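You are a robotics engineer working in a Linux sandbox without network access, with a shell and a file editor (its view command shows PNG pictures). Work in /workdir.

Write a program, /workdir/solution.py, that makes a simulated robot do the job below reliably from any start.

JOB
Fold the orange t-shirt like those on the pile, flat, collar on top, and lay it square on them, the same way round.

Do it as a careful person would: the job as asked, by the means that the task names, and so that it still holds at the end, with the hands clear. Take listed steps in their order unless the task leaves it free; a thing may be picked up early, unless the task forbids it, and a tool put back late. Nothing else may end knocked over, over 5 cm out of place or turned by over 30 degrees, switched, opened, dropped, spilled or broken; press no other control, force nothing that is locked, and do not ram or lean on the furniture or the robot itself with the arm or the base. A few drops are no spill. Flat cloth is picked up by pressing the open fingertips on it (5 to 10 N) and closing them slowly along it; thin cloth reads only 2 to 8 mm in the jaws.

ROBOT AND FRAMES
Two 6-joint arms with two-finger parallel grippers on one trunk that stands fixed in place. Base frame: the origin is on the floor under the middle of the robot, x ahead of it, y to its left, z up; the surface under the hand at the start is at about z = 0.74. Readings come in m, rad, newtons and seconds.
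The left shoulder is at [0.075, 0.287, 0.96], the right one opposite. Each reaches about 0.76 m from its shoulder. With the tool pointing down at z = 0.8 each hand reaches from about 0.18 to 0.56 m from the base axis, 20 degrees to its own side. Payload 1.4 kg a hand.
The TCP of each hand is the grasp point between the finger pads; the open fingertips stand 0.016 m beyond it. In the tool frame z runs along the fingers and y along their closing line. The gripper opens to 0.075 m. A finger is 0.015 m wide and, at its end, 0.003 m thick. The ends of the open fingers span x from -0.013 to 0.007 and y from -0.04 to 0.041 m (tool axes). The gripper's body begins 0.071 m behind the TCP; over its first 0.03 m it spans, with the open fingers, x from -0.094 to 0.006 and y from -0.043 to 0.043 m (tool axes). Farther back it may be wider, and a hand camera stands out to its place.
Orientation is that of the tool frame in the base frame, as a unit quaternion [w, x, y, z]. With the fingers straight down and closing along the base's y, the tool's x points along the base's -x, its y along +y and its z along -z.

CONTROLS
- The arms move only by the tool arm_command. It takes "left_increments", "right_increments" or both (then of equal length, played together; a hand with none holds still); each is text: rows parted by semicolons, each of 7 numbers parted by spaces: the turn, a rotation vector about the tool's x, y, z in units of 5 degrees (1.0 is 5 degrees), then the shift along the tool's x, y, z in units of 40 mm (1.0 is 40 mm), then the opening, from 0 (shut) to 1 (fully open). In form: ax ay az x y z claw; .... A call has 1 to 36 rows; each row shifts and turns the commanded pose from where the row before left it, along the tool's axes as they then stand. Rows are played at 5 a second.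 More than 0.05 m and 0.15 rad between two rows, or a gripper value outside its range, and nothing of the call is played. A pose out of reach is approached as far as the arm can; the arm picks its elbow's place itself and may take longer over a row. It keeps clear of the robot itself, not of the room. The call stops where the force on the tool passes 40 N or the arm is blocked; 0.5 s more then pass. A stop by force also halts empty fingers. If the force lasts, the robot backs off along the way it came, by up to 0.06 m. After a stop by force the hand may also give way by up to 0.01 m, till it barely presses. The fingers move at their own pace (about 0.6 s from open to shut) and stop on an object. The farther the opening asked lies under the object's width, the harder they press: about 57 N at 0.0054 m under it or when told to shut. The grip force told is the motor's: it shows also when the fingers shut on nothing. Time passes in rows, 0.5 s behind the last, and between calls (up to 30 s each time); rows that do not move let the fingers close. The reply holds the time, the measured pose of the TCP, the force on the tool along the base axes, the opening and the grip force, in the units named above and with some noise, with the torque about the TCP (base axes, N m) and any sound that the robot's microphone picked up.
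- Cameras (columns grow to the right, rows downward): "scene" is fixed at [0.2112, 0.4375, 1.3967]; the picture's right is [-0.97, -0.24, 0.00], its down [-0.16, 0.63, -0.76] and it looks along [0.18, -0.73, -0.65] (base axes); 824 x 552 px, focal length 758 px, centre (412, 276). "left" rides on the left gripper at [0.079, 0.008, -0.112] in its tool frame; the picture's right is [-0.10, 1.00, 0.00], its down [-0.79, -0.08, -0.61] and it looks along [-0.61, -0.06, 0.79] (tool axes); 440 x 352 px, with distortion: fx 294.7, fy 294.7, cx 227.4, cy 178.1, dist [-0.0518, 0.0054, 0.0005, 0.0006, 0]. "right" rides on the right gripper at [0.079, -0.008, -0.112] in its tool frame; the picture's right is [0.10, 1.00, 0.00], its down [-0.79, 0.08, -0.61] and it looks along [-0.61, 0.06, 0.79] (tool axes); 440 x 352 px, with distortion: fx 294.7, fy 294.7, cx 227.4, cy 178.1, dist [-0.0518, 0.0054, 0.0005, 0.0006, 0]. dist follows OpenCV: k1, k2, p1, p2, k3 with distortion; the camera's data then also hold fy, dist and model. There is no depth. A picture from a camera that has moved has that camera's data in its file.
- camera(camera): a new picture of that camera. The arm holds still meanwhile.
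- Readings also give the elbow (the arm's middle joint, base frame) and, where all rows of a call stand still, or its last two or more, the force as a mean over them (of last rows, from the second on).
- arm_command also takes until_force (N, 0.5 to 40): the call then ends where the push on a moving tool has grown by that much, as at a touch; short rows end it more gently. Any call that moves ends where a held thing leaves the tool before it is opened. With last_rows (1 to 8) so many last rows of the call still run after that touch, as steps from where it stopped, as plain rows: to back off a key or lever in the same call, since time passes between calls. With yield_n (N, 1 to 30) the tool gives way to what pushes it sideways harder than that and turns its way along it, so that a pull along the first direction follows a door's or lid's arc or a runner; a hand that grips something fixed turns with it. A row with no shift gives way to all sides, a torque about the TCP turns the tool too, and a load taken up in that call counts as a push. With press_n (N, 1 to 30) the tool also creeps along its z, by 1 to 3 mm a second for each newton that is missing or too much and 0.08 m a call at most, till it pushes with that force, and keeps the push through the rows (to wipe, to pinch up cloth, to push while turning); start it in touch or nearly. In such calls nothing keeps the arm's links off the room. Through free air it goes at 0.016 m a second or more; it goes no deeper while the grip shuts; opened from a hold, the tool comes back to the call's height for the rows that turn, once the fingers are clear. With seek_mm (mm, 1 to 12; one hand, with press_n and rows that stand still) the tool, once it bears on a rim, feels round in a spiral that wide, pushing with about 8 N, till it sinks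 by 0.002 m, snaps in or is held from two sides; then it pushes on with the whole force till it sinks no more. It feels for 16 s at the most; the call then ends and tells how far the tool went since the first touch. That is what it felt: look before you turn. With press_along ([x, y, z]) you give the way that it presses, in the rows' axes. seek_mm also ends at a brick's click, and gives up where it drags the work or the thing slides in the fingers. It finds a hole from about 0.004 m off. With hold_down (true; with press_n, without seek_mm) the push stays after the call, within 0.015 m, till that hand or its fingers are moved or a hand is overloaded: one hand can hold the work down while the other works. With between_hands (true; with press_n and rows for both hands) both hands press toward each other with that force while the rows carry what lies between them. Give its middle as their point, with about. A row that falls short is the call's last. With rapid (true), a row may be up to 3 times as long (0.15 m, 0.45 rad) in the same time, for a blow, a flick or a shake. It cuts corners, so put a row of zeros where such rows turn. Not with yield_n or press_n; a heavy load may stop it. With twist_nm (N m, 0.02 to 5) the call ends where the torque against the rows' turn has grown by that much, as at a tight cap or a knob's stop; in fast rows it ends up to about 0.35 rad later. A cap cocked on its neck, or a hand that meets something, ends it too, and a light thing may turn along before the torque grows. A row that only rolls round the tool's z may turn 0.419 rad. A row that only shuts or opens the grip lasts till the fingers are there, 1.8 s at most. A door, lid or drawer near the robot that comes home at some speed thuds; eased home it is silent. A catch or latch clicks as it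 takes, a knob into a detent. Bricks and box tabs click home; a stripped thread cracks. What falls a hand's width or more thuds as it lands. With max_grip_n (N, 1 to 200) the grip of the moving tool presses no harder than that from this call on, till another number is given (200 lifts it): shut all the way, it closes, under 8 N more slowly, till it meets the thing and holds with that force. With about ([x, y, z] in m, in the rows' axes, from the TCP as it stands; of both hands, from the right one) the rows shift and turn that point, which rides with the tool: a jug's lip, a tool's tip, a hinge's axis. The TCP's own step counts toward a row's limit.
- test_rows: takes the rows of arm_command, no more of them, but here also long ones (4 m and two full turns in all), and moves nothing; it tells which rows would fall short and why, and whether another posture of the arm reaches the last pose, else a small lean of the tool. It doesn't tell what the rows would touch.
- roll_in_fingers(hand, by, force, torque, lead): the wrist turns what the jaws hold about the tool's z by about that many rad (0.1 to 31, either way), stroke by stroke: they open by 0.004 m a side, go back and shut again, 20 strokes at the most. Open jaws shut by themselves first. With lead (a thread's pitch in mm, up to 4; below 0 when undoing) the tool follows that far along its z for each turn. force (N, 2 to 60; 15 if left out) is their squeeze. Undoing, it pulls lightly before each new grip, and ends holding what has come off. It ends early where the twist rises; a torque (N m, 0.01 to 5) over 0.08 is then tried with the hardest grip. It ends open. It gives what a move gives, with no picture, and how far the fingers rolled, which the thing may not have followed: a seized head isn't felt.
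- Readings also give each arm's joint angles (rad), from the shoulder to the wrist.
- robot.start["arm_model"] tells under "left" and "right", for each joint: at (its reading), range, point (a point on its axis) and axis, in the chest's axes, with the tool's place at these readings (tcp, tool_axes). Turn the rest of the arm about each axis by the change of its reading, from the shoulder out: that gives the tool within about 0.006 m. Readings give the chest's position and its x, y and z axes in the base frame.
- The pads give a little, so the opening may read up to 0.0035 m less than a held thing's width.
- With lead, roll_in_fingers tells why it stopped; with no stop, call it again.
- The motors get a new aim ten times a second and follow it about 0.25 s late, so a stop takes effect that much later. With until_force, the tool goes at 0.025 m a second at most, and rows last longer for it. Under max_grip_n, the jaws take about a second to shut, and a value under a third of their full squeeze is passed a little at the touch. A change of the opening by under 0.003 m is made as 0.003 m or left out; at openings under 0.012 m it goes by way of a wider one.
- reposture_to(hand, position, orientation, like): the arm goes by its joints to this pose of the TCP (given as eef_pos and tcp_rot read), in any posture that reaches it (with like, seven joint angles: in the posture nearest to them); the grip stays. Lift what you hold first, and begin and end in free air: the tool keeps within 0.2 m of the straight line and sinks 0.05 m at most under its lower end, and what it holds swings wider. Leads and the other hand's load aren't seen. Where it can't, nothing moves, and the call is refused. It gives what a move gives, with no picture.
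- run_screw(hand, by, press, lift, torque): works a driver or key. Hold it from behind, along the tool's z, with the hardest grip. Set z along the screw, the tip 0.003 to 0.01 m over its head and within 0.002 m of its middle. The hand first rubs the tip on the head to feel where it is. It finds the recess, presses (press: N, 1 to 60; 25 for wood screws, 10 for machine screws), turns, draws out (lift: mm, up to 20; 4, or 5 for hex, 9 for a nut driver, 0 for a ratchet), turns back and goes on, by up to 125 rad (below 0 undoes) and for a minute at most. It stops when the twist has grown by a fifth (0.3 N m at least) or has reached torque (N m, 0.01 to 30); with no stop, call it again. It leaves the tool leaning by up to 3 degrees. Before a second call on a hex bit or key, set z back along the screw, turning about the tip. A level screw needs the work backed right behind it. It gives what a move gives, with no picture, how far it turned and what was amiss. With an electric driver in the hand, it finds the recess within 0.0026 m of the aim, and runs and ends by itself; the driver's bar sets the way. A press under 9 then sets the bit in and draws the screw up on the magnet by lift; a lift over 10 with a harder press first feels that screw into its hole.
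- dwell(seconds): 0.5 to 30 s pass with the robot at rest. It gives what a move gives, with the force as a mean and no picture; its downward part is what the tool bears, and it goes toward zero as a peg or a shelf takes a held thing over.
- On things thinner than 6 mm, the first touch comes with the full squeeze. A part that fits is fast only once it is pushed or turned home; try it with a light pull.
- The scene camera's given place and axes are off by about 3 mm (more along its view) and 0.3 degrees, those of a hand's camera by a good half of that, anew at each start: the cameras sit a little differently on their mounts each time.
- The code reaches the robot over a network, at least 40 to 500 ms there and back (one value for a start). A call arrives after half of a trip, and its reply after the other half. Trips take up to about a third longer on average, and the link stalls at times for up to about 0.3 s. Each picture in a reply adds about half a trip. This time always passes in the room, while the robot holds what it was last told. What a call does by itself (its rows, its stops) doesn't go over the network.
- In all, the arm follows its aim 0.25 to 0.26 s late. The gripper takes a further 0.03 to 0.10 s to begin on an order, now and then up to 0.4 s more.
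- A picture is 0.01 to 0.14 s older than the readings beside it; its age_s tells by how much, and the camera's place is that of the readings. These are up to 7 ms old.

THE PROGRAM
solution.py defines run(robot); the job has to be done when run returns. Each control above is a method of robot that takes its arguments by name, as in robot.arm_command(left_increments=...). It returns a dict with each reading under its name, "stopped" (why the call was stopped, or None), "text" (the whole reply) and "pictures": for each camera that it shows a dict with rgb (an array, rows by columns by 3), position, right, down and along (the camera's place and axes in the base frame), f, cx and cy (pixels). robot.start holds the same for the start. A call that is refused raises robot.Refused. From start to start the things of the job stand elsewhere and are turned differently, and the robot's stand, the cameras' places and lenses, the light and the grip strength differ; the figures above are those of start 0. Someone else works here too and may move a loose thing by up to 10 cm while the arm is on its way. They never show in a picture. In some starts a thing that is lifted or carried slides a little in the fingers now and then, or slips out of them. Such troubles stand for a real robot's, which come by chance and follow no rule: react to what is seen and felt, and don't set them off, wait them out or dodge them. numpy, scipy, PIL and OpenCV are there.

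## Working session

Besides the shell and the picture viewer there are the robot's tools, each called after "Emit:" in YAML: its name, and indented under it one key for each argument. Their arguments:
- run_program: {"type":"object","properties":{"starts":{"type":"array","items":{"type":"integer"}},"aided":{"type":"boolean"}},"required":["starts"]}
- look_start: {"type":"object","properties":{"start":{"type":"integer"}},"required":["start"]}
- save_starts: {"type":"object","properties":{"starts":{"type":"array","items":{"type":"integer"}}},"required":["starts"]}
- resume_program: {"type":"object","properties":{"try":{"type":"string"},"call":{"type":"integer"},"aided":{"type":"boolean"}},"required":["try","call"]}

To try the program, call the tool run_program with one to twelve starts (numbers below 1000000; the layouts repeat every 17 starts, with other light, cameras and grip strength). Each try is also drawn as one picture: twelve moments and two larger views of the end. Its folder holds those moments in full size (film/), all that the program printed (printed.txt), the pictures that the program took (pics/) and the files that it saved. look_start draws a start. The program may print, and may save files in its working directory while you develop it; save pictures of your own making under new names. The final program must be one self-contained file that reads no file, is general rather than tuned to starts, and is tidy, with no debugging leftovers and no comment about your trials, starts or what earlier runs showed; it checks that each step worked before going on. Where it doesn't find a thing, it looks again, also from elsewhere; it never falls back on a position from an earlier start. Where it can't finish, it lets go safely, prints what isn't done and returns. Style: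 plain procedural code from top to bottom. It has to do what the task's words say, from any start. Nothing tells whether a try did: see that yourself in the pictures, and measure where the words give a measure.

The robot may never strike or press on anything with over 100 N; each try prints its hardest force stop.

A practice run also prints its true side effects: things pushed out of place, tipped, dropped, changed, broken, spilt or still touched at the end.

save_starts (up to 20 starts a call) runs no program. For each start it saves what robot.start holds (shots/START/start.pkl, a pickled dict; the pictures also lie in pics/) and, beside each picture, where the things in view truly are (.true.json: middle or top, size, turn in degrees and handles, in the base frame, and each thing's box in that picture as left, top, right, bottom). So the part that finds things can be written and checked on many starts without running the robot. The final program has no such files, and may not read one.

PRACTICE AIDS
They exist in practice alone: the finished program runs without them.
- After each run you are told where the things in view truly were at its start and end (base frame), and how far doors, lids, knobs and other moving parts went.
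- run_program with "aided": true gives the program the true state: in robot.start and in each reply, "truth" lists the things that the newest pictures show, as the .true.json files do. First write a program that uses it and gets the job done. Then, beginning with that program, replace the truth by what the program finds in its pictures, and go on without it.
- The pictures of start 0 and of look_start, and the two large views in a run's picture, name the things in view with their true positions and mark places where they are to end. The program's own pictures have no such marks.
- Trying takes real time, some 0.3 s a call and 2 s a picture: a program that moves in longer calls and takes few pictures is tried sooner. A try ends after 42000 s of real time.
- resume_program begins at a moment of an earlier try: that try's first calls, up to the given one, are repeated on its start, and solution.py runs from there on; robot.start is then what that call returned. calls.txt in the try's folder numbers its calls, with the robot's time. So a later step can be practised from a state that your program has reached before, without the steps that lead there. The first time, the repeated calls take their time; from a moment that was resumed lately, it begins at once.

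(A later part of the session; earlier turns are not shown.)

```bash
cd /workdir; for d in runs/028_*; do echo $d $(stat -c %y $d/solution.py | cut -c12-19) $(stat -c %y $d/printed.txt | cut -c12-19); grep -E "^(coarse|fine|true|pile|\[\(|   !!)" $d/printed.txt | cut -c1-200; done
```

```text
runs/028_start0 13:18:26 13:18:55
coarse [ 0.18   -0.04   -0.0698  1.    ] 0.8387966409008493
fine [ 0.1985 -0.041  -0.0334  0.9918] {'left': array([ 0.2,  0.4, -0.3,  0.5,  0.6, -2.6]), 'right': array([ 0.2,  0.3, -0.7, -2.3, -0.1, -1.1])} [0.8, 0.96, 0.96, 0.99, 0.88]
true [ 0.1975 -0.0385 -0.0394  1.    ]
pile [ 0.36    0.35   -0.1047  1.    ] 0.6084275436793422
[('folded blue t-shirt', [0.383, 0.349, 0.771], -5.0), ('folded grey t-shirt', [0.383, 0.346, 0.75], -6.0)]
runs/028_start1 13:18:25 13:18:53
coarse [ 0.17 -0.03  0.    1.  ] 0.85328089569161
fine [ 0.18   -0.0453  0.0233  0.9925] {'left': array([-0. ,  0.4, -0.3,  1. ,  1.1,  0.4]), 'right': array([ 0.1,  0.4, -0.3,  1.4, -1.6, -1.9])} [0.69, 0.97, 0.96, 0.98, 1.0]
true [ 0.1825 -0.0445  0.0252  1.    ]
pile [ 0.42    0.39   -0.1047  1.    ] 0.3889174374785884
[('folded blue t-shirt', [0.422, 0.395, 0.771], -4.0), ('folded grey t-shirt', [0.422, 0.392, 0.75], -6.0)]
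runs/028_start10 13:17:58 13:18:31
coarse [ 0.23   -0.1    -0.0698  1.    ] 0.7022855234278079
fine [ 0.2777 -0.0909 -0.0664  0.9893] {'left': array([ 0.2,  0.4, -0.4, -1.8,  0.4, -1.6]), 'right': array([-0.1,  0.3, -0.6, -3.1,  0.3, -0.6])} [0.48, 0.99, 0.96, 0.99, 0.91]
true [ 0.264  -0.0865 -0.0822  1.    ]
pile [ 0.53    0.37   -0.3142  1.    ] 0.23044217687074822
[('folded blue t-shirt', [0.535, 0.381, 0.771], -18.0), ('folded grey t-shirt', [0.535, 0.38, 0.75], -19.0)]
runs/028_start13 13:17:58 13:18:29
coarse [ 0.26   -0.1    -0.0698  1.    ] 0.39517129497089415
fine [ 0.2891 -0.0853 -0.1789  0.9897] {'left': array([ 0. ,  0.4, -0.3,  0.1,  1.5,  2.5]), 'right': array([-0.2,  0.4, -0.3, -0. ,  0.6,  0.9])} [nan, 0.96, 0.98, 0.99, 0.99]
true [ 0.287  -0.0865 -0.1871  1.    ]
pile [ 0.41    0.36   -0.5236  1.    ] 0.6430303030303028
[('folded blue t-shirt', [0.427, 0.36, 0.771], -27.0), ('folded grey t-shirt', [0.428, 0.365, 0.75], -28.0)]
runs/028_start14 13:17:58 13:18:32
coarse [ 0.15   -0.15    0.0698  1.    ] 0.7917590671721867
fine [ 0.1839 -0.1437  0.0556  0.9956] {'left': array([-0. ,  0.5, -0.3, -1.8, -1.9,  1.1]), 'right': array([ 0.1,  0.4, -0.7, -2.1,  0.7, -0.9])} [1.0, 0.88, 0.99, 1.0, 0.89]
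true [ 0.1835 -0.1395  0.0569  1.    ]
pile [ 0.47    0.34   -0.1047  1.    ] 0.5623501199040766
[('folded blue t-shirt', [0.461, 0.351, 0.771], -9.0), ('folded grey t-shirt', [0.462, 0.345, 0.75], -10.0)]
runs/028_start16 13:17:59 13:18:31
coarse [ 0.19   -0.09   -0.0698  1.    ] 0.7083094760950471
fine [ 0.1953 -0.1045 -0.0288  0.9919] {'left': array([ 0.1,  0.5, -0.1,  1.4, -0.2,  0.6]), 'right': array([-0.2,  0.5, -0.1,  2.8,  0.2, -1.4])} [0.39, 1.0, 0.93, 0.87, 1.0]
true [ 0.197  -0.107  -0.0208  1.    ]
pile [ 0.37    0.33   -0.1047  1.    ] 0.3670777663583418
[('folded blue t-shirt', [0.356, 0.334, 0.771], -8.0), ('folded grey t-shirt', [0.357, 0.328, 0.75], -10.0)]
runs/028_start2 13:18:25 13:18:53
coarse [ 0.16   -0.06    0.0698  1.    ] 0.7219758208741683
fine [ 0.178  -0.0443 -0.001   0.9919] {'left': array([ 0.2,  0.5, -0.2,  0.3, -0.4,  0.7]), 'right': array([-0.1,  0.4, -0.5, -1.1,  1.2, -1.9])} [0.49, 0.99, 0.76, 1.0, 0.93]
true [ 0.1765 -0.0405 -0.0022  1.    ]
pile [0.39   0.4    0.5236 1.    ] 0.5519480519480519
[('folded blue t-shirt', [0.388, 0.411, 0.771], 29.0), ('folded grey t-shirt', [0.388, 0.412, 0.75], 27.0)]
runs/028_start3 13:17:58 13:18:32
coarse [ 0.23   -0.1    -0.0698  1.    ] 0.5917072239717529
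fine [ 0.2581 -0.1165 -0.0181  0.9921] {'left': array([ 0.1,  0.3, -0.5, -0.5,  0.4, -3.1]), 'right': array([-0.2,  0.5, -0.2, -0.6, -2.7,  2. ])} [0.19, 0.99, 0.87, 0.98, 0.96]
true [ 0.2545 -0.111  -0.0132  1.    ]
pile [ 0.5     0.33   -0.1047  1.    ] 0.05318602261048299
[('folded blue t-shirt', [0.501, 0.345, 0.771], -6.0), ('folded grey t-shirt', [0.502, 0.341, 0.75], -7.0)]
runs/028_start4 13:17:58 13:18:29
coarse [0.24   0.     0.0698 1.    ] 0.8981925268855665
fine [ 0.2484 -0.0034  0.0251  0.9919] {'left': array([ 0.2,  0.5, -0.1,  0.7, -0.2,  0.7]), 'right': array([-0.1,  0.5, -0.1,  1.3, -1.9, -0.7])} [0.9, 0.9, 0.99, 0.93, 1.0]
true [ 0.247  -0.002   0.0219  1.    ]
pile [0.45   0.52   0.1047 1.    ] 0.6338643371017473
[('folded blue t-shirt', [0.45, 0.527, 0.771], 3.0), ('folded grey t-shirt', [0.453, 0.53, 0.75], 2.0)]
runs/028_start5 13:18:25 13:18:56
coarse [ 0.17   -0.14    0.0698  1.    ] 0.8483677897799078
fine [ 0.1793 -0.1287  0.0486  0.9941] {'left': array([ 0. ,  0.5, -0.1, -0. , -0.7,  1.3]), 'right': array([ 0. ,  0.3, -0.6, -0.9,  0. ,  0.4])} [0.89, 1.0, 0.98, 1.0, 0.91]
true [ 0.1775 -0.1245  0.0416  1.    ]
pile [0.37   0.37   0.1047 1.    ] 0.42681569030489874
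[('folded blue t-shirt', [0.362, 0.375, 0.771], 0.0), ('folded grey t-shirt', [0.362, 0.376, 0.75], -2.0)]
runs/028_start6 13:18:18 13:18:52
coarse [ 0.24 -0.11  0.    1.  ] 0.901584939531368
fine [ 0.2394 -0.1035  0.0021  0.9926] {'left': array([ 0.1,  0.3, -0.4,  1.3,  1.1, -1.1]), 'right': array([-0.1,  0.4, -0.4,  0.9,  0.9, -1.2])} [0.98, 0.98, 0.95, 0.99, 1.0]
true [ 0.241  -0.1045  0.0055  1.    ]
pile [ 0.52    0.37   -0.5236  1.    ] 0.5636363636363635
[('folded blue t-shirt', [0.526, 0.375, 0.771], -25.0), ('folded grey t-shirt', [0.527, 0.379, 0.75], -26.0)]
runs/028_start8 13:18:26 13:18:59
coarse [ 0.19    0.01   -0.1396  1.    ] 0.8447514599059961
fine [ 0.1962  0.0078 -0.1028  0.993 ] {'left': array([ 0.2,  0.5, -0.1,  0.9, -0.5, -4. ]), 'right': array([-0. ,  0.4, -0.6, -2.2,  0.6, -0.8])} [0.88, 0.99, 0.89, 0.99, 0.9]
true [ 0.1935  0.0105 -0.102   1.    ]
pile [0.31   0.44   0.3665 1.    ] 0.6071428571428569
[('folded blue t-shirt', [0.303, 0.45, 0.771], 14.0), ('folded grey t-shirt', [0.306, 0.458, 0.75], 13.0)]
```

```bash
cd /workdir/dev; ls; ls src; cat mk.sh; cat src/a_arm.py
```

```text
camerr.py
crop.py
e1.py
e2.py
e3.py
env.py
fake.py
gm_left.npy
gm_right.npy
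kin.py
lib.py
lib0.py
lib1.py
lib2.py
log.pkl
mk.sh
mont.py
src
state.pkl
t.py
t10.py
t11.py
t12.py
t2.py
t3.py
t4.py
t5.py
t6.py
t7.py
t8.py
t9.py
vis0.py
a_arm.py
b_see.py
c_cloth.py
dbg.py
x1.py
x10.py
x11.py
x12.py
x13.py
x14.py
x15.py
x2.py
x3.py
x4.py
x5.py
x6.py
x7.py
x8.py
x9.py
#!/bin/sh
# mk.sh experiment [run call]
cd /workdir/dev/src; cat a_arm.py b_see.py c_cloth.py dbg.py "$1" > /workdir/solution.py
if [ -n "$2" ]; then python3 - "$2" "$3" >> /workdir/solution.py <<'P'
import sys,pickle,base64
S=pickle.load(open(f'/workdir/runs/{sys.argv[1]}/state.pkl','rb')); n=int(sys.argv[2])
if 'end' in S: s={**S['end'],**S[n]} if len(sys.argv)<4 else S[n]
else: s=S
print(f"RESUME=({n},{base64.b64encode(pickle.dumps(s))!r})")
P
fi
import cv2
import numpy as np
from scipy.linalg import block_diag
from scipy.spatial.transform import Rotation

HANDS = ("left", "right")
SIDE = {"left": 1, "right": -1}
OTHER = {"left": "right", "right": "left"}
TABLE = 0.74
OPEN = 0.075
UP = np.array([0.0, 0.0, 1.0])

state = {}


class Trouble(Exception):
    """A step has failed; the text tells what is not done."""


# ---------------------------------------------------------------- geometry

def turn(vector):
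    return Rotation.from_rotvec(vector).as_matrix()


def heading(degrees):
    return np.array([np.cos(np.radians(degrees)), np.sin(np.radians(degrees)), 0.0])


def bearing(vector):
    return np.degrees(np.arctan2(vector[1], vector[0]))


def unit(vector):
    return vector / (np.linalg.norm(vector, axis=-1, keepdims=True) + 1e-12)


def tool(yaw, tilt=0.0, toward=None):
    """Fingers down and closing across the heading yaw; their tips lean by tilt toward a heading."""
    axis = heading((yaw if toward is None else toward) - 90)
    return turn(np.radians(tilt) * axis) @ turn(np.radians(yaw) * UP) @ np.diag([-1.0, 1.0, -1.0])


def blend(a, b, share):
    return a @ turn(share * Rotation.from_matrix(a.T @ b).as_rotvec())


# ---------------------------------------------------------------- the arms' build

UPPER_ARM, FOREARM, FOREARM_BEND = 0.264, 0.2523, 0.2409
WRIST, HAND_LENGTH, HAND_OFFSET = 0.074, 0.1664, 0.0439
# Balls that stand for the hand: x, y, z (tool axes), radius, and the way that they follow the opening.
HAND_BALLS = np.array([[x, s * y, z, radius, s * follows] for s in (-1, 1) for x, y, z, radius, follows in (
    (0.003, 0.002, 0.011, 0.01, 0.5), (-0.002, 0.018, -0.02, 0.012, 0.5), (-0.062, 0.023, -0.057, 0.008, 0.5),
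    (-0.004, 0.051, -0.053, 0.014, 0), (-0.085, 0.051, -0.068, 0.012, 0))]
    + [[-0.05, 0, -0.11, 0.028, 0], [-0.046, 0, -0.17, 0.036, 0], [0.089, 0, -0.125, 0.012, 0], [0.028, 0, -0.115, 0.013, 0]])
FINGERTIPS = [0, 5]
SAG = np.array([0, 0.01, 0, 0.025, 0, 0])
STAND_FRONT, STAND_TOP = 0.163, 0.864


def shoulder(hand):
    return np.array([0.06, 0.3 * SIDE[hand], 0.96])


def joints(hand, position, axes):
    """Joint angles for tool poses, and how far the elbow has to stretch."""
    x, y, z = axes[..., 0], axes[..., 1], axes[..., 2]
    wrist = position - HAND_LENGTH * z - HAND_OFFSET * x - shoulder(hand)
    swing = np.arctan2(wrist[..., 1], wrist[..., 0])
    c, s = np.cos(swing), np.sin(swing)
    pitch = np.arctan2(-z[..., 2], z[..., 0] * c + z[..., 1] * s)
    yaw = np.arcsin(np.clip(z[..., 1] * c - z[..., 0] * s, -1, 1))
    back = np.stack([np.sin(pitch) * c, np.sin(pitch) * s, np.cos(pitch)], -1)
    roll = np.arctan2((y * back).sum(-1), -(x * back).sum(-1))
    out = np.hypot(wrist[..., 0], wrist[..., 1]) - 0.02 - WRIST * np.cos(pitch)
    high = wrist[..., 2] + WRIST * np.sin(pitch)
    stretch = np.hypot(out, high)
    span, rise = np.clip(stretch, 0.05, UPPER_ARM + FOREARM - 1e-6), np.arctan2(high, out)
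    upper = rise + np.arccos(np.clip((UPPER_ARM ** 2 + span ** 2 - FOREARM ** 2) / (2 * UPPER_ARM * span), -1, 1))
    fore = rise - np.arccos(np.clip((FOREARM ** 2 + span ** 2 - UPPER_ARM ** 2) / (2 * FOREARM * span), -1, 1))
    fore = fore - FOREARM_BEND
    return np.stack([swing, np.pi / 2 - upper, upper - fore, pitch + fore, yaw, roll], -1), stretch


def links_of(hand, angles):
    """The places of shoulder, elbow and wrist, the way the wrist points, and the normal of the arm's plane."""
    swing, lift, elbow, pitch = (angles[..., k, None] for k in range(4))
    out = np.cos(swing) * [1, 0, 0] + np.sin(swing) * [0, 1, 0]
    upper = np.pi / 2 - lift
    fore = upper - elbow
    ways = [np.cos(a) * out + np.sin(a) * UP for a in (upper, fore + FOREARM_BEND, fore - pitch)]
    root = shoulder(hand) + 0.02 * out
    bend = root + UPPER_ARM * ways[0]
    return root, bend, bend + FOREARM * ways[1], ways[2], np.cross(UP, out)


def tool_pose(hand, angles):
    """Tool poses for joint angles."""
    _, _, wrist, way, across = links_of(hand, angles)
    yaw, roll = angles[..., 4, None], angles[..., 5, None]
    back = np.cross(way, across)
    z = np.cos(yaw) * way + np.sin(yaw) * across
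    x = -np.cos(roll) * back + np.sin(roll) * np.cross(back, z)
    return wrist + WRIST * way + HAND_LENGTH * z + HAND_OFFSET * x, np.stack([x, np.cross(z, x), z], -1)


def balls_of(hand, position, axes, gap):
    """Centres and radii of balls that fill the hand and the arm, for true poses, as the controller sees them."""
    angles = joints(hand, position - state["local"][hand], axes)[0] - state["offsets"][hand]
    position, axes = tool_pose(hand, angles)
    local = HAND_BALLS[:, :3] + np.multiply.outer(gap, HAND_BALLS[:, 4:] * [0, 1, 0])
    root, bend, wrist, way, across = links_of(hand, angles)
    arm = [(wrist, 0.03), (wrist + WRIST * way + 0.063 * np.cross(way, across), 0.036), (bend, 0.07)]
    arm += [(bend + f * (wrist - bend), 0.045) for f in (0.25, 0.5, 0.75)]
    arm += [(bend + f * (root - bend), 0.045) for f in (0.25, 0.5)]
    centres = np.concatenate([position[..., None, :] + np.einsum("...ij,...kj->...ki", axes, local),
                              np.stack([centre for centre, _ in arm], -2)], -2)
    return centres, np.r_[HAND_BALLS[:, 3], [radius for _, radius in arm]]


def overlaps(a, b):
    """By how many metres each pair from two sets of balls is closer than it should be."""
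    apart = np.linalg.norm(a[0][..., :, None, :] - b[0][..., None, :, :], axis=-1)
    return (0.018 + a[1][:, None] + b[1] - apart).reshape(*apart.shape[:-2], -1)


def shifted(hand, position, axes, offsets):
    """The pose that results when the joints stand off by these angles."""
    angles = joints(hand, position, axes)[0]
    (p0, r0), (p1, r1) = tool_pose(hand, angles), tool_pose(hand, angles + offsets)
    return position + p1 - p0, r1 @ np.swapaxes(r0, -1, -2) @ axes


def strains(hand, position, axes, gap):
    """By how many metres true poses overstep the arm's reach, its joints' ends, the stand and the table."""
    angles, stretch = joints(hand, position - state["local"][hand], axes)
    angles = angles - state["offsets"][hand]
    centres, radii = balls = balls_of(hand, position, axes, gap)
    front, top = centres[..., 0] - STAND_FRONT, centres[..., 2] - STAND_TOP
    stand = np.where((front > 0) & (top > 0), np.hypot(front, top), np.maximum(front, top))
    table = np.delete(TABLE - 0.004 + radii - centres[..., 2], FINGERTIPS, -1)
    reach = np.stack([0.19 - stretch, stretch - 0.508, 0.2 * (-1.2 - angles[..., 1])], -1)
    return np.concatenate([reach, 0.2 * (np.abs(angles[..., 3:]) - [1.5, 1.45, 2.0]), radii - stand, table], -1), balls


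def tcp_for(tip, axes, gap=0.0):
    """The TCP that puts the middle between the fingertips over tip, their lowest corner at its height."""
    lever = axes @ np.array([-0.003, 0, 0.016])
    lever[..., 2] -= 0.01 * np.abs(axes[..., 2, 0]) + (gap / 2 + 0.002) * np.abs(axes[..., 2, 1])
    return tip - lever


def tip_of(pose):
    return pose[0] - tcp_for(np.zeros(3), pose[1], pose[2])


def plan(goals, weights=(1, 1, 1), smooth=1.0):
    """Poses for each hand's list of (tip, axes, gap) goals, turned no more than reach and room call for.

    The weights tell how much a turn about the vertical, the tool's x and the tool's y is shunned.
    """
    hands, count = list(goals), max(len(path) for path in goals.values())
    tips, wanted, gaps = ({hand: np.array([path[min(k, len(path) - 1)][part] for k in range(count)])
                           for hand, path in goals.items()} for part in range(3))
    size = 3 * len(hands)

    def poses_of(turns):
        poses = {}
        for k, hand in enumerate(hands):
            yaw, lean, tilt = (turn((turns[..., 3 * k + i, None] * axis).reshape(-1, 3)).reshape(*turns.shape[:-1], 3, 3)
                               for i, axis in enumerate((UP, [1, 0, 0], [0, 1, 0])))
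            axes = yaw @ wanted[hand] @ lean @ tilt
            poses[hand] = tcp_for(tips[hand], axes, gaps[hand]), axes, gaps[hand]
        return poses

    def faults_of(turns):
        faults, balls = zip(*[strains(hand, *pose) for hand, pose in poses_of(turns).items()])
        return np.concatenate(faults + ((overlaps(*balls),) if len(balls) == 2 else ()), -1)

    prior = np.kron(np.eye(count), np.diag(np.tile(weights, len(hands)) ** 2))
    steps = np.kron(np.diff(np.eye(count), axis=0), np.eye(size))
    prior = prior + smooth ** 2 * steps.T @ steps
    turns = np.zeros((count, size))
    for round_ in range(45):
        faults = faults_of(turns + 1e-4 * np.eye(size + 1, size, -1)[:, None])
        softness = 0.0012 + 0.01 * 0.85 ** round_
        costs = 0.15 * np.logaddexp(0, faults / softness)
        slopes = (costs[1:] - costs[0]) / 1e-4
        normal = prior + block_diag(*np.einsum("ink,jnk->nij", slopes, slopes))
        step = -np.linalg.solve(normal, prior @ turns.ravel() + np.einsum("ink,nk->ni", slopes, costs[0]).ravel())
        turns += 0.6 * step.reshape(count, size) / max(1, np.abs(step).max() / 0.25)
    worst = faults_of(turns).max(-1)
    if worst.max() > 0.004:
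        raise Trouble("out of reach: " + ", ".join(f"{hand} hand at {tips[hand][worst.argmax()].round(2)}" for hand in hands))
    return {hand: list(zip(*poses)) for hand, poses in poses_of(turns).items()}


def pose_near(hand, tip, axes, gap=0.0):
    return plan({hand: [(tip, axes, gap)]})[hand][0]


# ---------------------------------------------------------------- moving

def read_pose(hand):
    w, x, y, z = state["reply"][hand + "_tcp_rot"]
    return np.array(state["reply"][hand + "_eef_pos"]), Rotation.from_quat([x, y, z, w]).as_matrix()


def gap_of(hand):
    return state["reply"][hand + "_finger_gap"]


def true_pose(hand):
    position, axes = shifted(hand, *read_pose(hand), state["offsets"][hand])
    return position + state["local"][hand], axes, gap_of(hand)


def to_command(hand, pose):
    position, axes = shifted(hand, pose[0] - state["local"][hand], pose[1], -state["offsets"][hand])
    return position + state["push"][hand], axes, pose[2]


def aim_of(hand):
    """The true pose that the hand was last sent to."""
    position, axes, gap = state["command"][hand]
    position, axes = shifted(hand, position - state["push"][hand], axes, state["offsets"][hand])
    return position + state["local"][hand], axes, gap


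def rows_between(a, b, step):
    angle = Rotation.from_matrix(a[1].T @ b[1]).magnitude()
    return max(1, int(np.ceil(max(np.linalg.norm(b[0] - a[0]) / step, angle / 0.145) - 0.02)))


def move(paths, step=0.04, **options):
    """Lead the hands through their lists of true poses (TCP, axes, gap), in step with each other."""
    length = max(len(path) for path in paths.values())
    poses = {hand: [state["command"][hand]] for hand in paths}
    for k in range(length):
        goals = {hand: to_command(hand, path[min(k, len(path) - 1)]) for hand, path in paths.items()}
        count = max(rows_between(poses[hand][-1], goals[hand], step) for hand in paths)
        for hand, b in goals.items():
            a = poses[hand][-1]
            poses[hand] += [(a[0] + (b[0] - a[0]) * f, blend(a[1], b[1], f), a[2] + (b[2] - a[2]) * f)
                            for f in np.arange(1, count + 1) / count]
    for first in range(0, len(next(iter(poses.values()))) - 1, 36):
        rows = {}
        for hand in paths:
            part = poses[hand][first:first + 37]
            rows[hand + "_increments"] = ";".join(row_text(a, b) for a, b in zip(part, part[1:]))
            state["command"][hand] = part[-1]
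        reply = state["reply"] = state["robot"].arm_command(**rows, **options)
        if reply["stopped"] or "out of reach" in reply["text"]:
            for hand in paths:
                state["command"][hand] = (*read_pose(hand), state["command"][hand][2])
            return False
    return True


def row_text(a, b):
    angles = np.degrees(Rotation.from_matrix(a[1].T @ b[1]).as_rotvec()) / 5
    shift = a[1].T @ (b[0] - a[0]) / 0.04
    return " ".join(f"{value:.5f}" for value in (*angles, *shift, np.clip(b[2] / OPEN, 0, 1)))


def travel(goals):
    """Take empty hands to these poses by evenly turning joints, no lower than where they begin or end."""
    paths = {}
    for hand, goal in goals.items():
        state["local"][hand], state["push"][hand] = np.zeros(3), np.zeros(3)
        start = aim_of(hand)
        a, b = joints(hand, *start[:2])[0], joints(hand, *goal[:2])[0]
        positions, axes = tool_pose(hand, a + (b - a) * np.linspace(0, 1, 121)[1:-1, None])
        lowest = min(start[0][2], goal[0][2])
        paths[hand] = [start] + [(np.maximum(p, [-1, -1, lowest]), r, goal[2]) for p, r in zip(positions, axes)] + [goal]
    keep = [0]
    for k in range(1, 120):
        if any(rows_between(path[keep[-1]], path[k + 1], 0.045) > 1 for path in paths.values()):
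            keep.append(k)
    return move({hand: [path[k] for k in keep[1:] + [120]] for hand, path in paths.items()}, 0.048)


def parked(hand):
    return np.array([0.3, 0.45 * SIDE[hand], 0.95]), tool(20 * SIDE[hand], 15), OPEN


def begin(robot):
    state.update(robot=robot, reply=robot.start, offsets={}, local={}, push={}, command={})
    for hand in HANDS:
        state["offsets"][hand] = SAG.copy()
        state["local"][hand], state["push"][hand] = np.zeros(3), np.zeros(3)
        state["command"][hand] = (*read_pose(hand), min(gap_of(hand), OPEN))
```

```bash
cd /workdir/dev; cat src/b_see.py
```

```text
# ---------------------------------------------------------------- seeing

# Half the outline of a t-shirt that lies flat: along it from the hem, and across from its middle.
HALF_SHIRT = [(0, 0.1825), (0.296, 0.1825), (0.279, 0.22), (0.378, 0.281), (0.387, 0.275), (0.455, 0.153),
              (0.487, 0.07), (0.499, 0.057), (0.487, 0.03), (0.484, 0)]
SHIRT = np.array([(a, -b) for a, b in HALF_SHIRT] + HALF_SHIRT[-2::-1])[::-1]
CLOTH = TABLE + 0.003
GRID = np.stack(np.meshgrid(np.arange(0, 1.001, 0.01), np.arange(-0.8, 0.801, 0.01), indexing="ij"), -1)


def orthonormal(matrix):
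    u, _, v = np.linalg.svd(matrix)
    return u @ v


def project(view, points, pose):
    local = (points - pose[0]) @ pose[1]
    depth = np.maximum(local[..., 2], 1e-3)
    x, y = local[..., 0] / depth, local[..., 1] / depth
    k1, k2, p1, p2, k3 = view["dist"]
    r = np.minimum(x * x + y * y, 2.5)
    radial = 1 + k1 * r + k2 * r ** 2 + k3 * r ** 3
    x, y = x * radial + 2 * p1 * x * y + p2 * (r + 2 * x * x), y * radial + p1 * (r + 2 * y * y) + 2 * p2 * x * y
    return np.stack([x, y], -1) * view["lens"].diagonal()[:2] + view["lens"][:2, 2]


def rays(view, pixels):
    flat = cv2.undistortPoints(pixels.astype(float).reshape(-1, 1, 2), view["lens"], view["dist"]).reshape(-1, 2)
    return np.c_[flat, np.ones(len(flat))]


def on_plane(directions, pose, height):
    """Where rays of a camera meet a level plane, and how far off that is."""
    directions = directions @ pose[1].T
    distance = (height - pose[0][2]) / np.minimum(directions[:, 2], -0.05)
    return (pose[0] + distance[:, None] * directions)[:, :2], distance


def make_view(name, picture):
    """A picture with its lens, its camera's place as read, and the pixels that the own gripper hides."""
    axes = orthonormal(np.array([picture["right"], picture["down"], picture["along"]]).T)
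    view = {"name": name, "rgb": picture["rgb"], "pose": (np.array(picture["position"]), axes),
            "lens": np.array([[picture["f"], 0, picture["cx"]], [0, picture.get("fy", picture["f"]), picture["cy"]],
                              [0, 0, 1.0]]),
            "dist": np.array(picture.get("dist", np.zeros(5)), float)}
    hidden = np.zeros(view["rgb"].shape[:2], np.uint8)
    if name in HANDS:
        position, axes = view["hand"] = read_pose(name)
        half = gap_of(name) / 2
        parts = [[[0.008, s * (half - 0.001), 0.018], [0.008, s * (half + 0.004), 0.018],
                  [-0.013, s * (half - 0.001), 0.018], [0.008, s * (half + 0.029), -0.066],
                  [0.008, s * (half - 0.001), -0.07], [-0.06, s * (half - 0.001), -0.06]] for s in (-1, 1)]
        parts.append([[x, y, z] for x in (0.008, -0.094) for y in (-0.062, 0.062) for z in (-0.064, -0.09)])
        for part in parts:
            corners = project(view, position + np.array(part) @ axes.T, view["pose"])
            cv2.fillConvexPoly(hidden, cv2.convexHull(corners.astype(np.int32)), 1)
        hidden = cv2.dilate(hidden, np.ones((13, 13), np.uint8))
    hidden[:3], hidden[-3:], hidden[:, :3], hidden[:, -3:] = 1, 1, 1, 1
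    view["hidden"] = hidden > 0
    return view


def take_view(name):
    return make_view(name, state["robot"].camera(camera=name)["pictures"][name])


def camera_pose(view, offsets=None, error=np.zeros(6)):
    """The camera's true place and axes; error turns and shifts it further, about the TCP for a hand."""
    position, axes = view["pose"]
    pivot, rotation, shift = position, turn(error[:3]), error[3:]
    if "hand" in view:
        pivot = view["hand"][0]
        place, tool_axes = shifted(view["name"], *view["hand"], (offsets or state["offsets"])[view["name"]])
        rotation, shift = rotation @ tool_axes @ view["hand"][1].T, shift + place - pivot
    return pivot + shift + rotation @ (position - pivot), rotation @ axes


def orange(rgb):
    red, green, blue = np.moveaxis(cv2.GaussianBlur(rgb, (0, 0), 0.8) + 4.0, -1, 0)
    return (red - green > 0.16 * (red + green)) & (red > 1.6 * blue)


def blue(rgb):
    red, green, blue_ = np.moveaxis(cv2.GaussianBlur(rgb, (0, 0), 0.8) + 4.0, -1, 0)
    return (blue_ - red > 0.13 * (blue_ + red)) & (blue_ > 1.08 * green) & (blue_ > 45)


def votes_for(views, colour, height):
    """For each centimetre of the table, the share of the views that show the colour there, and how many show it at all."""
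    points = np.concatenate([GRID, np.full((*GRID.shape[:2], 1), height)], -1)
    found, seen = np.zeros(GRID.shape[:2]), np.zeros(GRID.shape[:2])
    for view in views:
        pose = camera_pose(view)
        pixels = np.clip(project(view, points, pose), 0, np.array(view["hidden"].shape[::-1]) - 1).astype(int)
        where = pixels[..., 1], pixels[..., 0]
        shown = ~view["hidden"][where] & (unit(points - pose[0]) @ pose[1][:, 2] > 0.6)
        found, seen = found + (shown & colour(view["rgb"])[where]), seen + shown
    return found / np.maximum(seen, 1), seen


def search(views, colour, outline, height, yaws=range(-180, 180, 4)):
    """The frame at which the outline covers most of the colour, and the share of it that shows the colour."""
    share, seen = votes_for(views, colour, height)
    votes = np.where(seen > 0, share - 0.3, 0)
    best = []
    for yaw in np.radians(yaws):
        stamp = np.zeros((121, 121))
        corners = placed(outline, np.array([60, 60, yaw, 100]))
        cv2.fillPoly(stamp, [np.round(corners[:, ::-1]).astype(np.int32)], 1)
        score = cv2.filter2D(votes, -1, stamp, borderType=cv2.BORDER_CONSTANT)
        at = np.unravel_index(score.argmax(), score.shape)
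        best.append((score[at] / (0.7 * stamp.sum()), *GRID[at], yaw))
    match, *frame = max(best)
    return np.r_[frame, 1], match


def edges_of(view, mask, every=4):
    """Rays to points on the mask's outline that nothing hides, and rays to a step farther along it."""
    mask = cv2.morphologyEx(mask.astype(np.uint8), cv2.MORPH_OPEN, np.ones((3, 3), np.uint8))
    lines = [c[:, 0] for c in cv2.findContours(mask, cv2.RETR_EXTERNAL, cv2.CHAIN_APPROX_NONE)[0]
             if cv2.contourArea(c) > 150]
    if not lines:
        return np.zeros((0, 3)), np.zeros((0, 3))
    pixels = np.vstack(lines)
    along = unit(np.vstack([np.roll(line, -4, 0) - np.roll(line, 4, 0) for line in lines]))
    chosen = np.flatnonzero(~view["hidden"][pixels[:, 1], pixels[:, 0]])[::every]
    if not len(chosen):
        return np.zeros((0, 3)), np.zeros((0, 3))
    return rays(view, pixels[chosen] + 0.5), rays(view, pixels[chosen] + 0.5 + along[chosen])


def placed(outline, frame):
    """An outline's points on the table for a frame (x, y, yaw in rad, scale)."""
    c, s = np.cos(frame[2]), np.sin(frame[2])
    return frame[:2] + frame[3] * np.asarray(outline) @ np.array([[c, s], [-s, c]])


def nearest_sides(points, along, outline):
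    """For edge points, the nearest side of the outline that runs their way, and the distance to it."""
    sides = np.roll(outline, -1, 0) - outline
    offsets = points[:, None] - outline
    share = np.clip((offsets * sides).sum(-1) / (sides * sides).sum(-1), 0, 1)
    distance = np.linalg.norm(offsets - share[..., None] * sides, axis=-1) + 0.2 * (along @ unit(sides).T > -0.75)
    return distance.argmin(1), distance.min(1)


def fit_edges(edge_sets, model, spread, height=CLOTH, reach=0.04):
    """Fit parameters, with these prior spreads about zero, so that the edges lie on an outline.

    model(x) gives the cameras' poses and the outline. Returns x and each edge point's distance from the outline.
    """
    x = np.zeros(len(spread))
    for tolerance in np.r_[np.geomspace(reach, 0.002, 8), 0.002, 0.002]:
        poses, outline = model(x)
        matches = []
        for (first, second), pose in zip(edge_sets, poses):
            points, distance = on_plane(first, pose, height)
            side, miss = nearest_sides(points, unit(on_plane(second, pose, height)[0] - points), outline)
            matches.append((side, miss, 1 / (1 + (miss / tolerance) ** 2) / (0.003 + 0.012 * distance)))

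        def residuals(values):
            poses, outline = model(values)
            normals = unit(np.roll(outline, -1, 0) - outline) @ np.array([[0, -1], [1, 0]])
            parts = [((on_plane(edges[0], pose, height)[0] - outline[side]) * normals[side]).sum(1) * weight
                     for edges, pose, (side, _, weight) in zip(edge_sets, poses, matches)]
            return np.concatenate(parts + [values / spread])

        now = residuals(x)
        slopes = np.stack([(residuals(x + 1e-5 * e) - now) / 1e-5 for e in np.eye(len(x))], 1)
        x = x - np.linalg.lstsq(slopes, now, rcond=None)[0]
    return x, [miss for _, miss, _ in matches]


def look_pose(hand, target, top=1.25):
    """A pose from which the hand's camera looks down on target from as high and as straight as it can."""
    mount = orthonormal(np.array([[-0.1 * SIDE[hand], 1, 0], [-0.79, -0.08 * SIDE[hand], -0.61],
                                  [-0.61, -0.06 * SIDE[hand], 0.79]]).T)
    yaw, height, back, aside = (a.ravel() for a in np.meshgrid(
        np.radians(np.arange(-150, 151, 15)), np.arange(top, 0.99, -0.03), np.arange(-0.1, 0.21, 0.05),
        np.arange(-0.18, 0.19, 0.06)))
    ahead = np.c_[np.cos(yaw), np.sin(yaw), 0 * yaw]
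    camera = np.r_[target[:2], 0] + height[:, None] * UP - back[:, None] * ahead + aside[:, None] * np.cross(UP, ahead)
    along = unit(np.r_[target[:2], TABLE] + 0.16 * (height - TABLE)[:, None] * ahead - camera)
    down = unit(ahead - along * (ahead * along).sum(1, keepdims=True))
    axes = np.stack([np.cross(down, along), down, along], -1) @ mount.T
    places = camera - axes @ np.array([0.079, 0.008 * SIDE[hand], -0.112])
    angles = joints(hand, places, axes)[0]
    good = (strains(hand, places, axes, OPEN)[0] < -0.004).all(1) & (np.abs(angles[:, 3:]) < [1.42, 1.4, 1.93]).all(1)
    good &= (places[:, 0] > 0.2) & (places[:, 2] > 0.88)
    if not good.any():
        raise Trouble(f"the {hand} hand cannot look at {np.round(target, 2)}")
    best = np.where(good, height - 2 * (back ** 2 + aside ** 2) - 0.011 * np.abs(yaw), -9).argmax()
    return places[best], axes[best], OPEN


def look_at(hand, target, top=1.25):
    travel({hand: look_pose(hand, target, top)})
    return take_view(hand)


def fit_shirt(views, frame, calibrate):
    """Refine the flat shirt's frame; with calibrate, also learn how far the joints stand off their readings."""
    edge_sets = [edges_of(view, orange(view["rgb"]), 5) for view in views]
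    spread = [0.05, 0.05, 0.2, 0.01] + 2 * [0.01, 0.007, 0.012, 0.04, 0.04, 0.05] * calibrate
    first = len(spread)
    for view in views:
        spread += [0.006] * 3 + [0.002 if "hand" in view else 0.003] * 3

    def offsets_of(x):
        return {"left": SAG + x[4:10], "right": SAG + x[10:16]} if calibrate else state["offsets"]

    def model(x):
        poses = [camera_pose(view, offsets_of(x), error) for view, error in zip(views, x[first:].reshape(-1, 6))]
        return poses, placed(SHIRT, frame + x[:4])

    x, misses = fit_edges(edge_sets, model, np.array(spread))
    state["offsets"] = offsets_of(x)
    return frame + x[:4], misses


def strip_outline(shape):
    """The shirt with its sides folded in: shape holds changes of its half widths and of its ends."""
    sides = [[(end, s * (0.107 + widths[0])), (0.24, s * (0.107 + widths[1])), (0.474 + shape[8], s * (0.107 + widths[2]))]
             for s, widths, end in ((1, shape[:3], shape[6]), (-1, shape[3:6], shape[7]))]
    neck = [(along + shape[8], across) for along, across in HALF_SHIRT[6:]]
    return np.array(sides[0] + neck + [(a, -b) for a, b in neck[-2::-1]] + sides[1][::-1])


def fit_outline(views, frame, outline_of, spread, height, reach=0.03):
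    """Refine a frame, and the shape values of an outline in it, from the orange edges in the views."""
    edge_sets = [edges_of(view, orange(view["rgb"]), 4) for view in views]
    first = 3 + len(spread)
    spread = [0.03, 0.03, 0.15] + list(spread) + ([0.005] * 3 + [0.002] * 3) * len(views)

    def model(x):
        poses = [camera_pose(view, error=error) for view, error in zip(views, x[first:].reshape(-1, 6))]
        return poses, placed(outline_of(x[3:first]), frame + np.r_[x[:3], 0])

    x, misses = fit_edges(edge_sets, model, np.array(spread), height, reach)
    return frame + np.r_[x[:3], 0], x[3:first], misses
```

```bash
cd /workdir/dev; cat src/c_cloth.py; cat src/dbg.py
```

```text
# ---------------------------------------------------------------- handling cloth

def plan_pinches(wishes, gap, weights=(1, 8, 0.7)):
    """Pinches of edges for (spot, inward heading) wishes: one finger stands on spot, the other one closes toward it."""
    goals = {}
    for hand, (spot, inward) in wishes.items():
        easy = 0.6 * bearing(spot - shoulder(hand)[:2])
        axes = tool(easy + (inward - easy) % 180 - 90)
        goals[hand] = [(np.r_[spot, TABLE + height] - heading(inward) * opening / 2, axes, opening)
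                       for height, opening in ((0.04, gap), (-0.005, gap), (-0.005, 0.0))]
    grasps = {}
    for hand, poses in plan(goals, weights, 20).items():
        spot, inward = wishes[hand]
        axes = poses[1][1]
        across = unit(axes[:, 1] * [1, 1, 0]) * np.sign(axes[:, 1] @ heading(inward))
        grasps[hand] = {"spot": np.array(spot), "axes": axes, "across": across, "gap": gap}
        print("   pinch", hand, np.round(spot, 3), "change", round(bearing(across) - inward), "lean", np.degrees(axes[2, 1]).round(), "tilt", np.degrees(np.arcsin(axes[2, 0])).round())
    return grasps


def pinch_pose(grasp, height, gap=None):
    gap = grasp["gap"] if gap is None else gap
    tip = np.r_[grasp["spot"], height] - grasp["across"] * gap / 2
    return tcp_for(tip, grasp["axes"], gap), grasp["axes"], gap


def over(grasps, height=0.07):
    paths = plan({hand: [(tip_of(pinch_pose(grasp, TABLE + height)), grasp["axes"], grasp["gap"])] for hand, grasp in grasps.items()})
    return {hand: path[0] for hand, path in paths.items()}


def hover(grasp, height=0.026):
    return [pinch_pose(grasp, TABLE + height)] * 2


def make_up_lag(hand):
    state["push"][hand] = state["command"][hand][0] - read_pose(hand)[0]


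def settle(hand, outline, height=CLOTH, spread=0.02):
    """Hovering over an edge, see where the hand really is, and make up for what it trails its command."""
    view = take_view(hand)
    edges = edges_of(view, orange(view["rgb"]), 3)
    error, (miss,) = fit_edges([edges], lambda x: ([camera_pose(view, error=x)], outline),
                               np.array([0.008] * 3 + [spread, spread, 0.0005]), height, 0.025)
    state["local"][hand] = error[3:]
    make_up_lag(hand)
    print("   settle", hand, np.degrees(error[:3]).round(1), (error[3:] * 1000).round(1), (miss < 0.003).sum(), len(miss))


def pinch(grasps, press=0.005):
    """Press the open fingertips on the table, and shut them with the inner one staying where it is."""
    feeling = dict(grasps)
    move({hand: [pinch_pose(grasp, TABLE + z) for z in (0.012, 0.003, -0.004)] for hand, grasp in feeling.items()})
    for depth in (0.004, 0.009, 0.014, 0.019):
        for hand in list(feeling):
            height = tip_of(true_pose(hand))[2] - TABLE
            print("   touch", hand, round(height * 1000, 1), depth)
            if height + depth > 0.004:
                state["local"][hand][2] += 0.001 - height
                state["push"][hand][2] = np.clip(state["push"][hand][2], -0.004, 0)
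                del feeling[hand]
        if not feeling:
            break
        move({hand: [pinch_pose(grasp, TABLE - depth - 0.005)] for hand, grasp in feeling.items()})
    move({hand: [pinch_pose(grasp, TABLE - press, gap) for gap in np.linspace(grasp["gap"], 0, 8)]
          for hand, grasp in grasps.items()})
    for hand in grasps:
        state["push"][hand] = np.zeros(3)


def brush_off(tip, axes, onward):
    """Goals that let go at tip and stroke the pinched bit of cloth flat on the way out."""
    return [(tip + onward * far + UP * high, axes, 0.014)
            for far, high in ((0, 0), (0, 0), (0.015, 0.002), (0.03, 0.005), (0.036, 0.03), (0.036, 0.07))]


def fold_side(side, frame, half_width):
    far, near = HANDS if side > 0 else HANDS[::-1]
    yaw = np.degrees(frame[2])
    inward = heading(yaw - 90 * side)
    held = {near: (0.014, 0.162), far: (0.376, 0.256)}
    outline = placed(SHIRT, frame)

    def point(along, across):
        return placed([along, side * across], frame)

    grasps = {hand: plan_pinch(hand, point(*held[hand]), inward, yaw) for hand in held}
    waiting = pose_near(far, np.r_[point(0.33, 0.4), 0.86], tool(yaw, 25), grasps[far]["gap"], hover(grasps[near])[0])
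    travel({far: waiting, near: over(grasps[near])})
    move({near: hover(grasps[near])})
    settle(near, outline)
    pinch([grasps[near]])
    take_view(near)

    def arc(hand, share):
        along, across = held[hand]
        radius, angle = across - half_width - 0.0025, np.pi * share
        landing = 0.012 if hand == near else 0.014 + 0.006 * (side < 0)
        height = TABLE + 0.008 + (landing - 0.008) * share + (0.9 if hand == near else 0.8) * radius * np.sin(angle)
        axes = grasps[hand]["axes"] if hand == far else tool(yaw, 22, yaw + 90 * side)
        return np.r_[point(along, across - radius * (1 - np.cos(angle))), height], axes, 0.0

    aside = pose_near(near, *arc(near, 0.08), hover(grasps[far])[0])
    move({near: [pinch_pose(grasps[near], TABLE + 0.01, 0.0), aside], far: [waiting, waiting, over(grasps[far], aside)] + hover(grasps[far])})
    settle(far, outline)
    pinch([grasps[far]])
    take_view(far)
    move(pair(far, {hand: [arc(hand, f) for f in np.linspace(0, 1, 9)[1:]] for hand in held}), 0.035)
    take_view("scene")
    for hand in held:
        make_up_lag(hand)
    move(pair(far, {hand: brush_off(*arc(hand, 1)[:2], inward) for hand in held}))


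def fold_hem(frame, shape, shoulders_at=0.53):
    yaw = np.degrees(frame[2])
    outline = strip_outline(shape)
    corners = {"left": outline[0], "right": outline[-1]}
    held = {hand: corners[hand] + [0.018, -0.021 * SIDE[hand]] for hand in HANDS}
    grasps = {hand: plan_pinch(hand, placed(held[hand], frame), heading(yaw - 66 * SIDE[hand]), yaw + 24 * SIDE[hand], 0.05, 9)
              for hand in HANDS}
    print("   room", room_between(*[balls_of(hand, *pinch_pose(grasps[hand], TABLE, 0.0)) for hand in HANDS]))
    travel({hand: over(grasps[hand]) for hand in HANDS})
    move({hand: hover(grasps[hand], 0.032) for hand in HANDS})
    for hand in HANDS:
        settle(hand, placed(outline, frame), TABLE + 0.006)
    pinch(list(grasps.values()))
    for hand in HANDS:
        take_view(hand)
    top = 0.474 + shape[8]
    pull = max(0.0, placed([top, 0], frame)[0] - shoulders_at)
    high, sag = 0.2, 0.15
    length = np.sqrt(high ** 2 + 2 * sag * high)
    slack = length - sag * np.arcsinh(length / sag)
    print("   pull", pull, "slack", slack)
    start = 0.018
    back = start + slack - pull
    end = top - 0.012 - 0.018 - pull
    way = [(start + 0.002, 0.02), (start + 0.25 * (back - start), 0.07), (start + 0.6 * (back - start), 0.14), (back, high)]
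    middle = (start - pull + end) / 2
    way += [(middle - (end - middle) * np.cos(a), 0.022 + (0.8 * (end - middle)) * np.sin(a)) for a in np.radians([80, 100, 120, 140, 155, 168, 180])]

    def goal(hand, along, height):
        return np.r_[placed([along, held[hand][1]], frame), TABLE + height], tool(yaw + 24 * SIDE[hand]), 0.0

    move(pair("left", {hand: [goal(hand, *w) for w in way[:4]] for hand in HANDS}), 0.035)
    take_view("scene"); take_view("left")
    move(pair("left", {hand: [goal(hand, *w) for w in way[4:]] for hand in HANDS}), 0.035)
    take_view("scene")
    for hand in HANDS:
        make_up_lag(hand)
    move(pair("left", {hand: brush_off(*goal(hand, *way[-1])[:2], heading(yaw)) for hand in HANDS}))
    return frame - pull * np.r_[heading(yaw)[:2], 0, 0]



import time, pickle, copy, base64
np.set_printoptions(precision=4, suppress=True, linewidth=170)
LOG=[]; SNAP={}; T0=time.time()
def snap(): return copy.deepcopy({k:v for k,v in state.items() if k not in('robot','reply')})
class Spy:
    def __init__(s,robot,n=0): s.r=robot; s.start=robot.start; s.Refused=robot.Refused; s.n=n
    def __getattr__(s,name):
        def call(**k):
            import sys
            r=getattr(s.r,name)(**k); s.n+=1; SNAP[s.n]=snap()
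            f=sys._getframe(1); tags=[]
            while f and len(tags)<4 and f.f_code.co_name!='run': tags.append(f.f_code.co_name); f=f.f_back
            tag='<'.join(t for t in tags if t not in ('move','take_view','job'))
            LOG.append((s.n,tag,dict(r)))
            if name=='arm_command':
                for h in HANDS:
                    if h+'_increments' in k:
                        c=state['command'][h]; p=np.array(r[h+'_eef_pos']); w,x,y,z=r[h+'_tcp_rot']; R=Rotation.from_quat([x,y,z,w]).as_matrix()
                        print(f"[{s.n}] {tag} t={r['t']:.1f} w={time.time()-T0:.0f} n={k[h+'_increments'].count(';')+1} {h[0]} tip={tip_of((p,R,r[h+'_finger_gap'])).round(3)} err={((p-c[0])*1000).round()} F={np.round(r[h+'_ft_force'])} gap={r[h+'_finger_gap']} gf={r[h+'_finger_force']:.0f}")
                extra=[l for l in r['text'].split('\n') if not l.startswith(('left_','right_','chest','t:','left j','right j','stops so far'))]
                if extra: print('   !!',extra)
            else: print(f"[{s.n}] {tag} {name} {k} w={time.time()-T0:.0f}")
            return r
        return call
def dump(): pickle.dump(LOG,open('log.pkl','wb')); SNAP['end']=snap(); pickle.dump(SNAP,open('state.pkl','wb'))
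def truth(r=None):
    r=r or (LOG[-1][2] if LOG else state['reply'])
    return {t['name']:t for t in r.get('truth',[])}
def true_frame(t):
    c=np.array(t['own_corners'])[:,:2]; o=(c[0]+c[1])/2; v=(c[1]-c[0])+(c[2]-c[3]); return np.r_[o,np.arctan2(-v[0],v[1]),1]
RESUME=None
def run(robot):
    begin(Spy(robot,RESUME[0] if RESUME else 0))
    if RESUME: state.update(pickle.loads(base64.b64decode(RESUME[1])))
    try: job()
    finally: dump()
def show(cam='scene'):
    take_view(cam); print('    ',[(k['name'][7:11],k['centre'],k['yaw']+90,k['tilt']) for k in truth().values() if 'yaw' in k], [(k['corners'],k['top_z']) for k in truth().values() if 'corners' in k])
```

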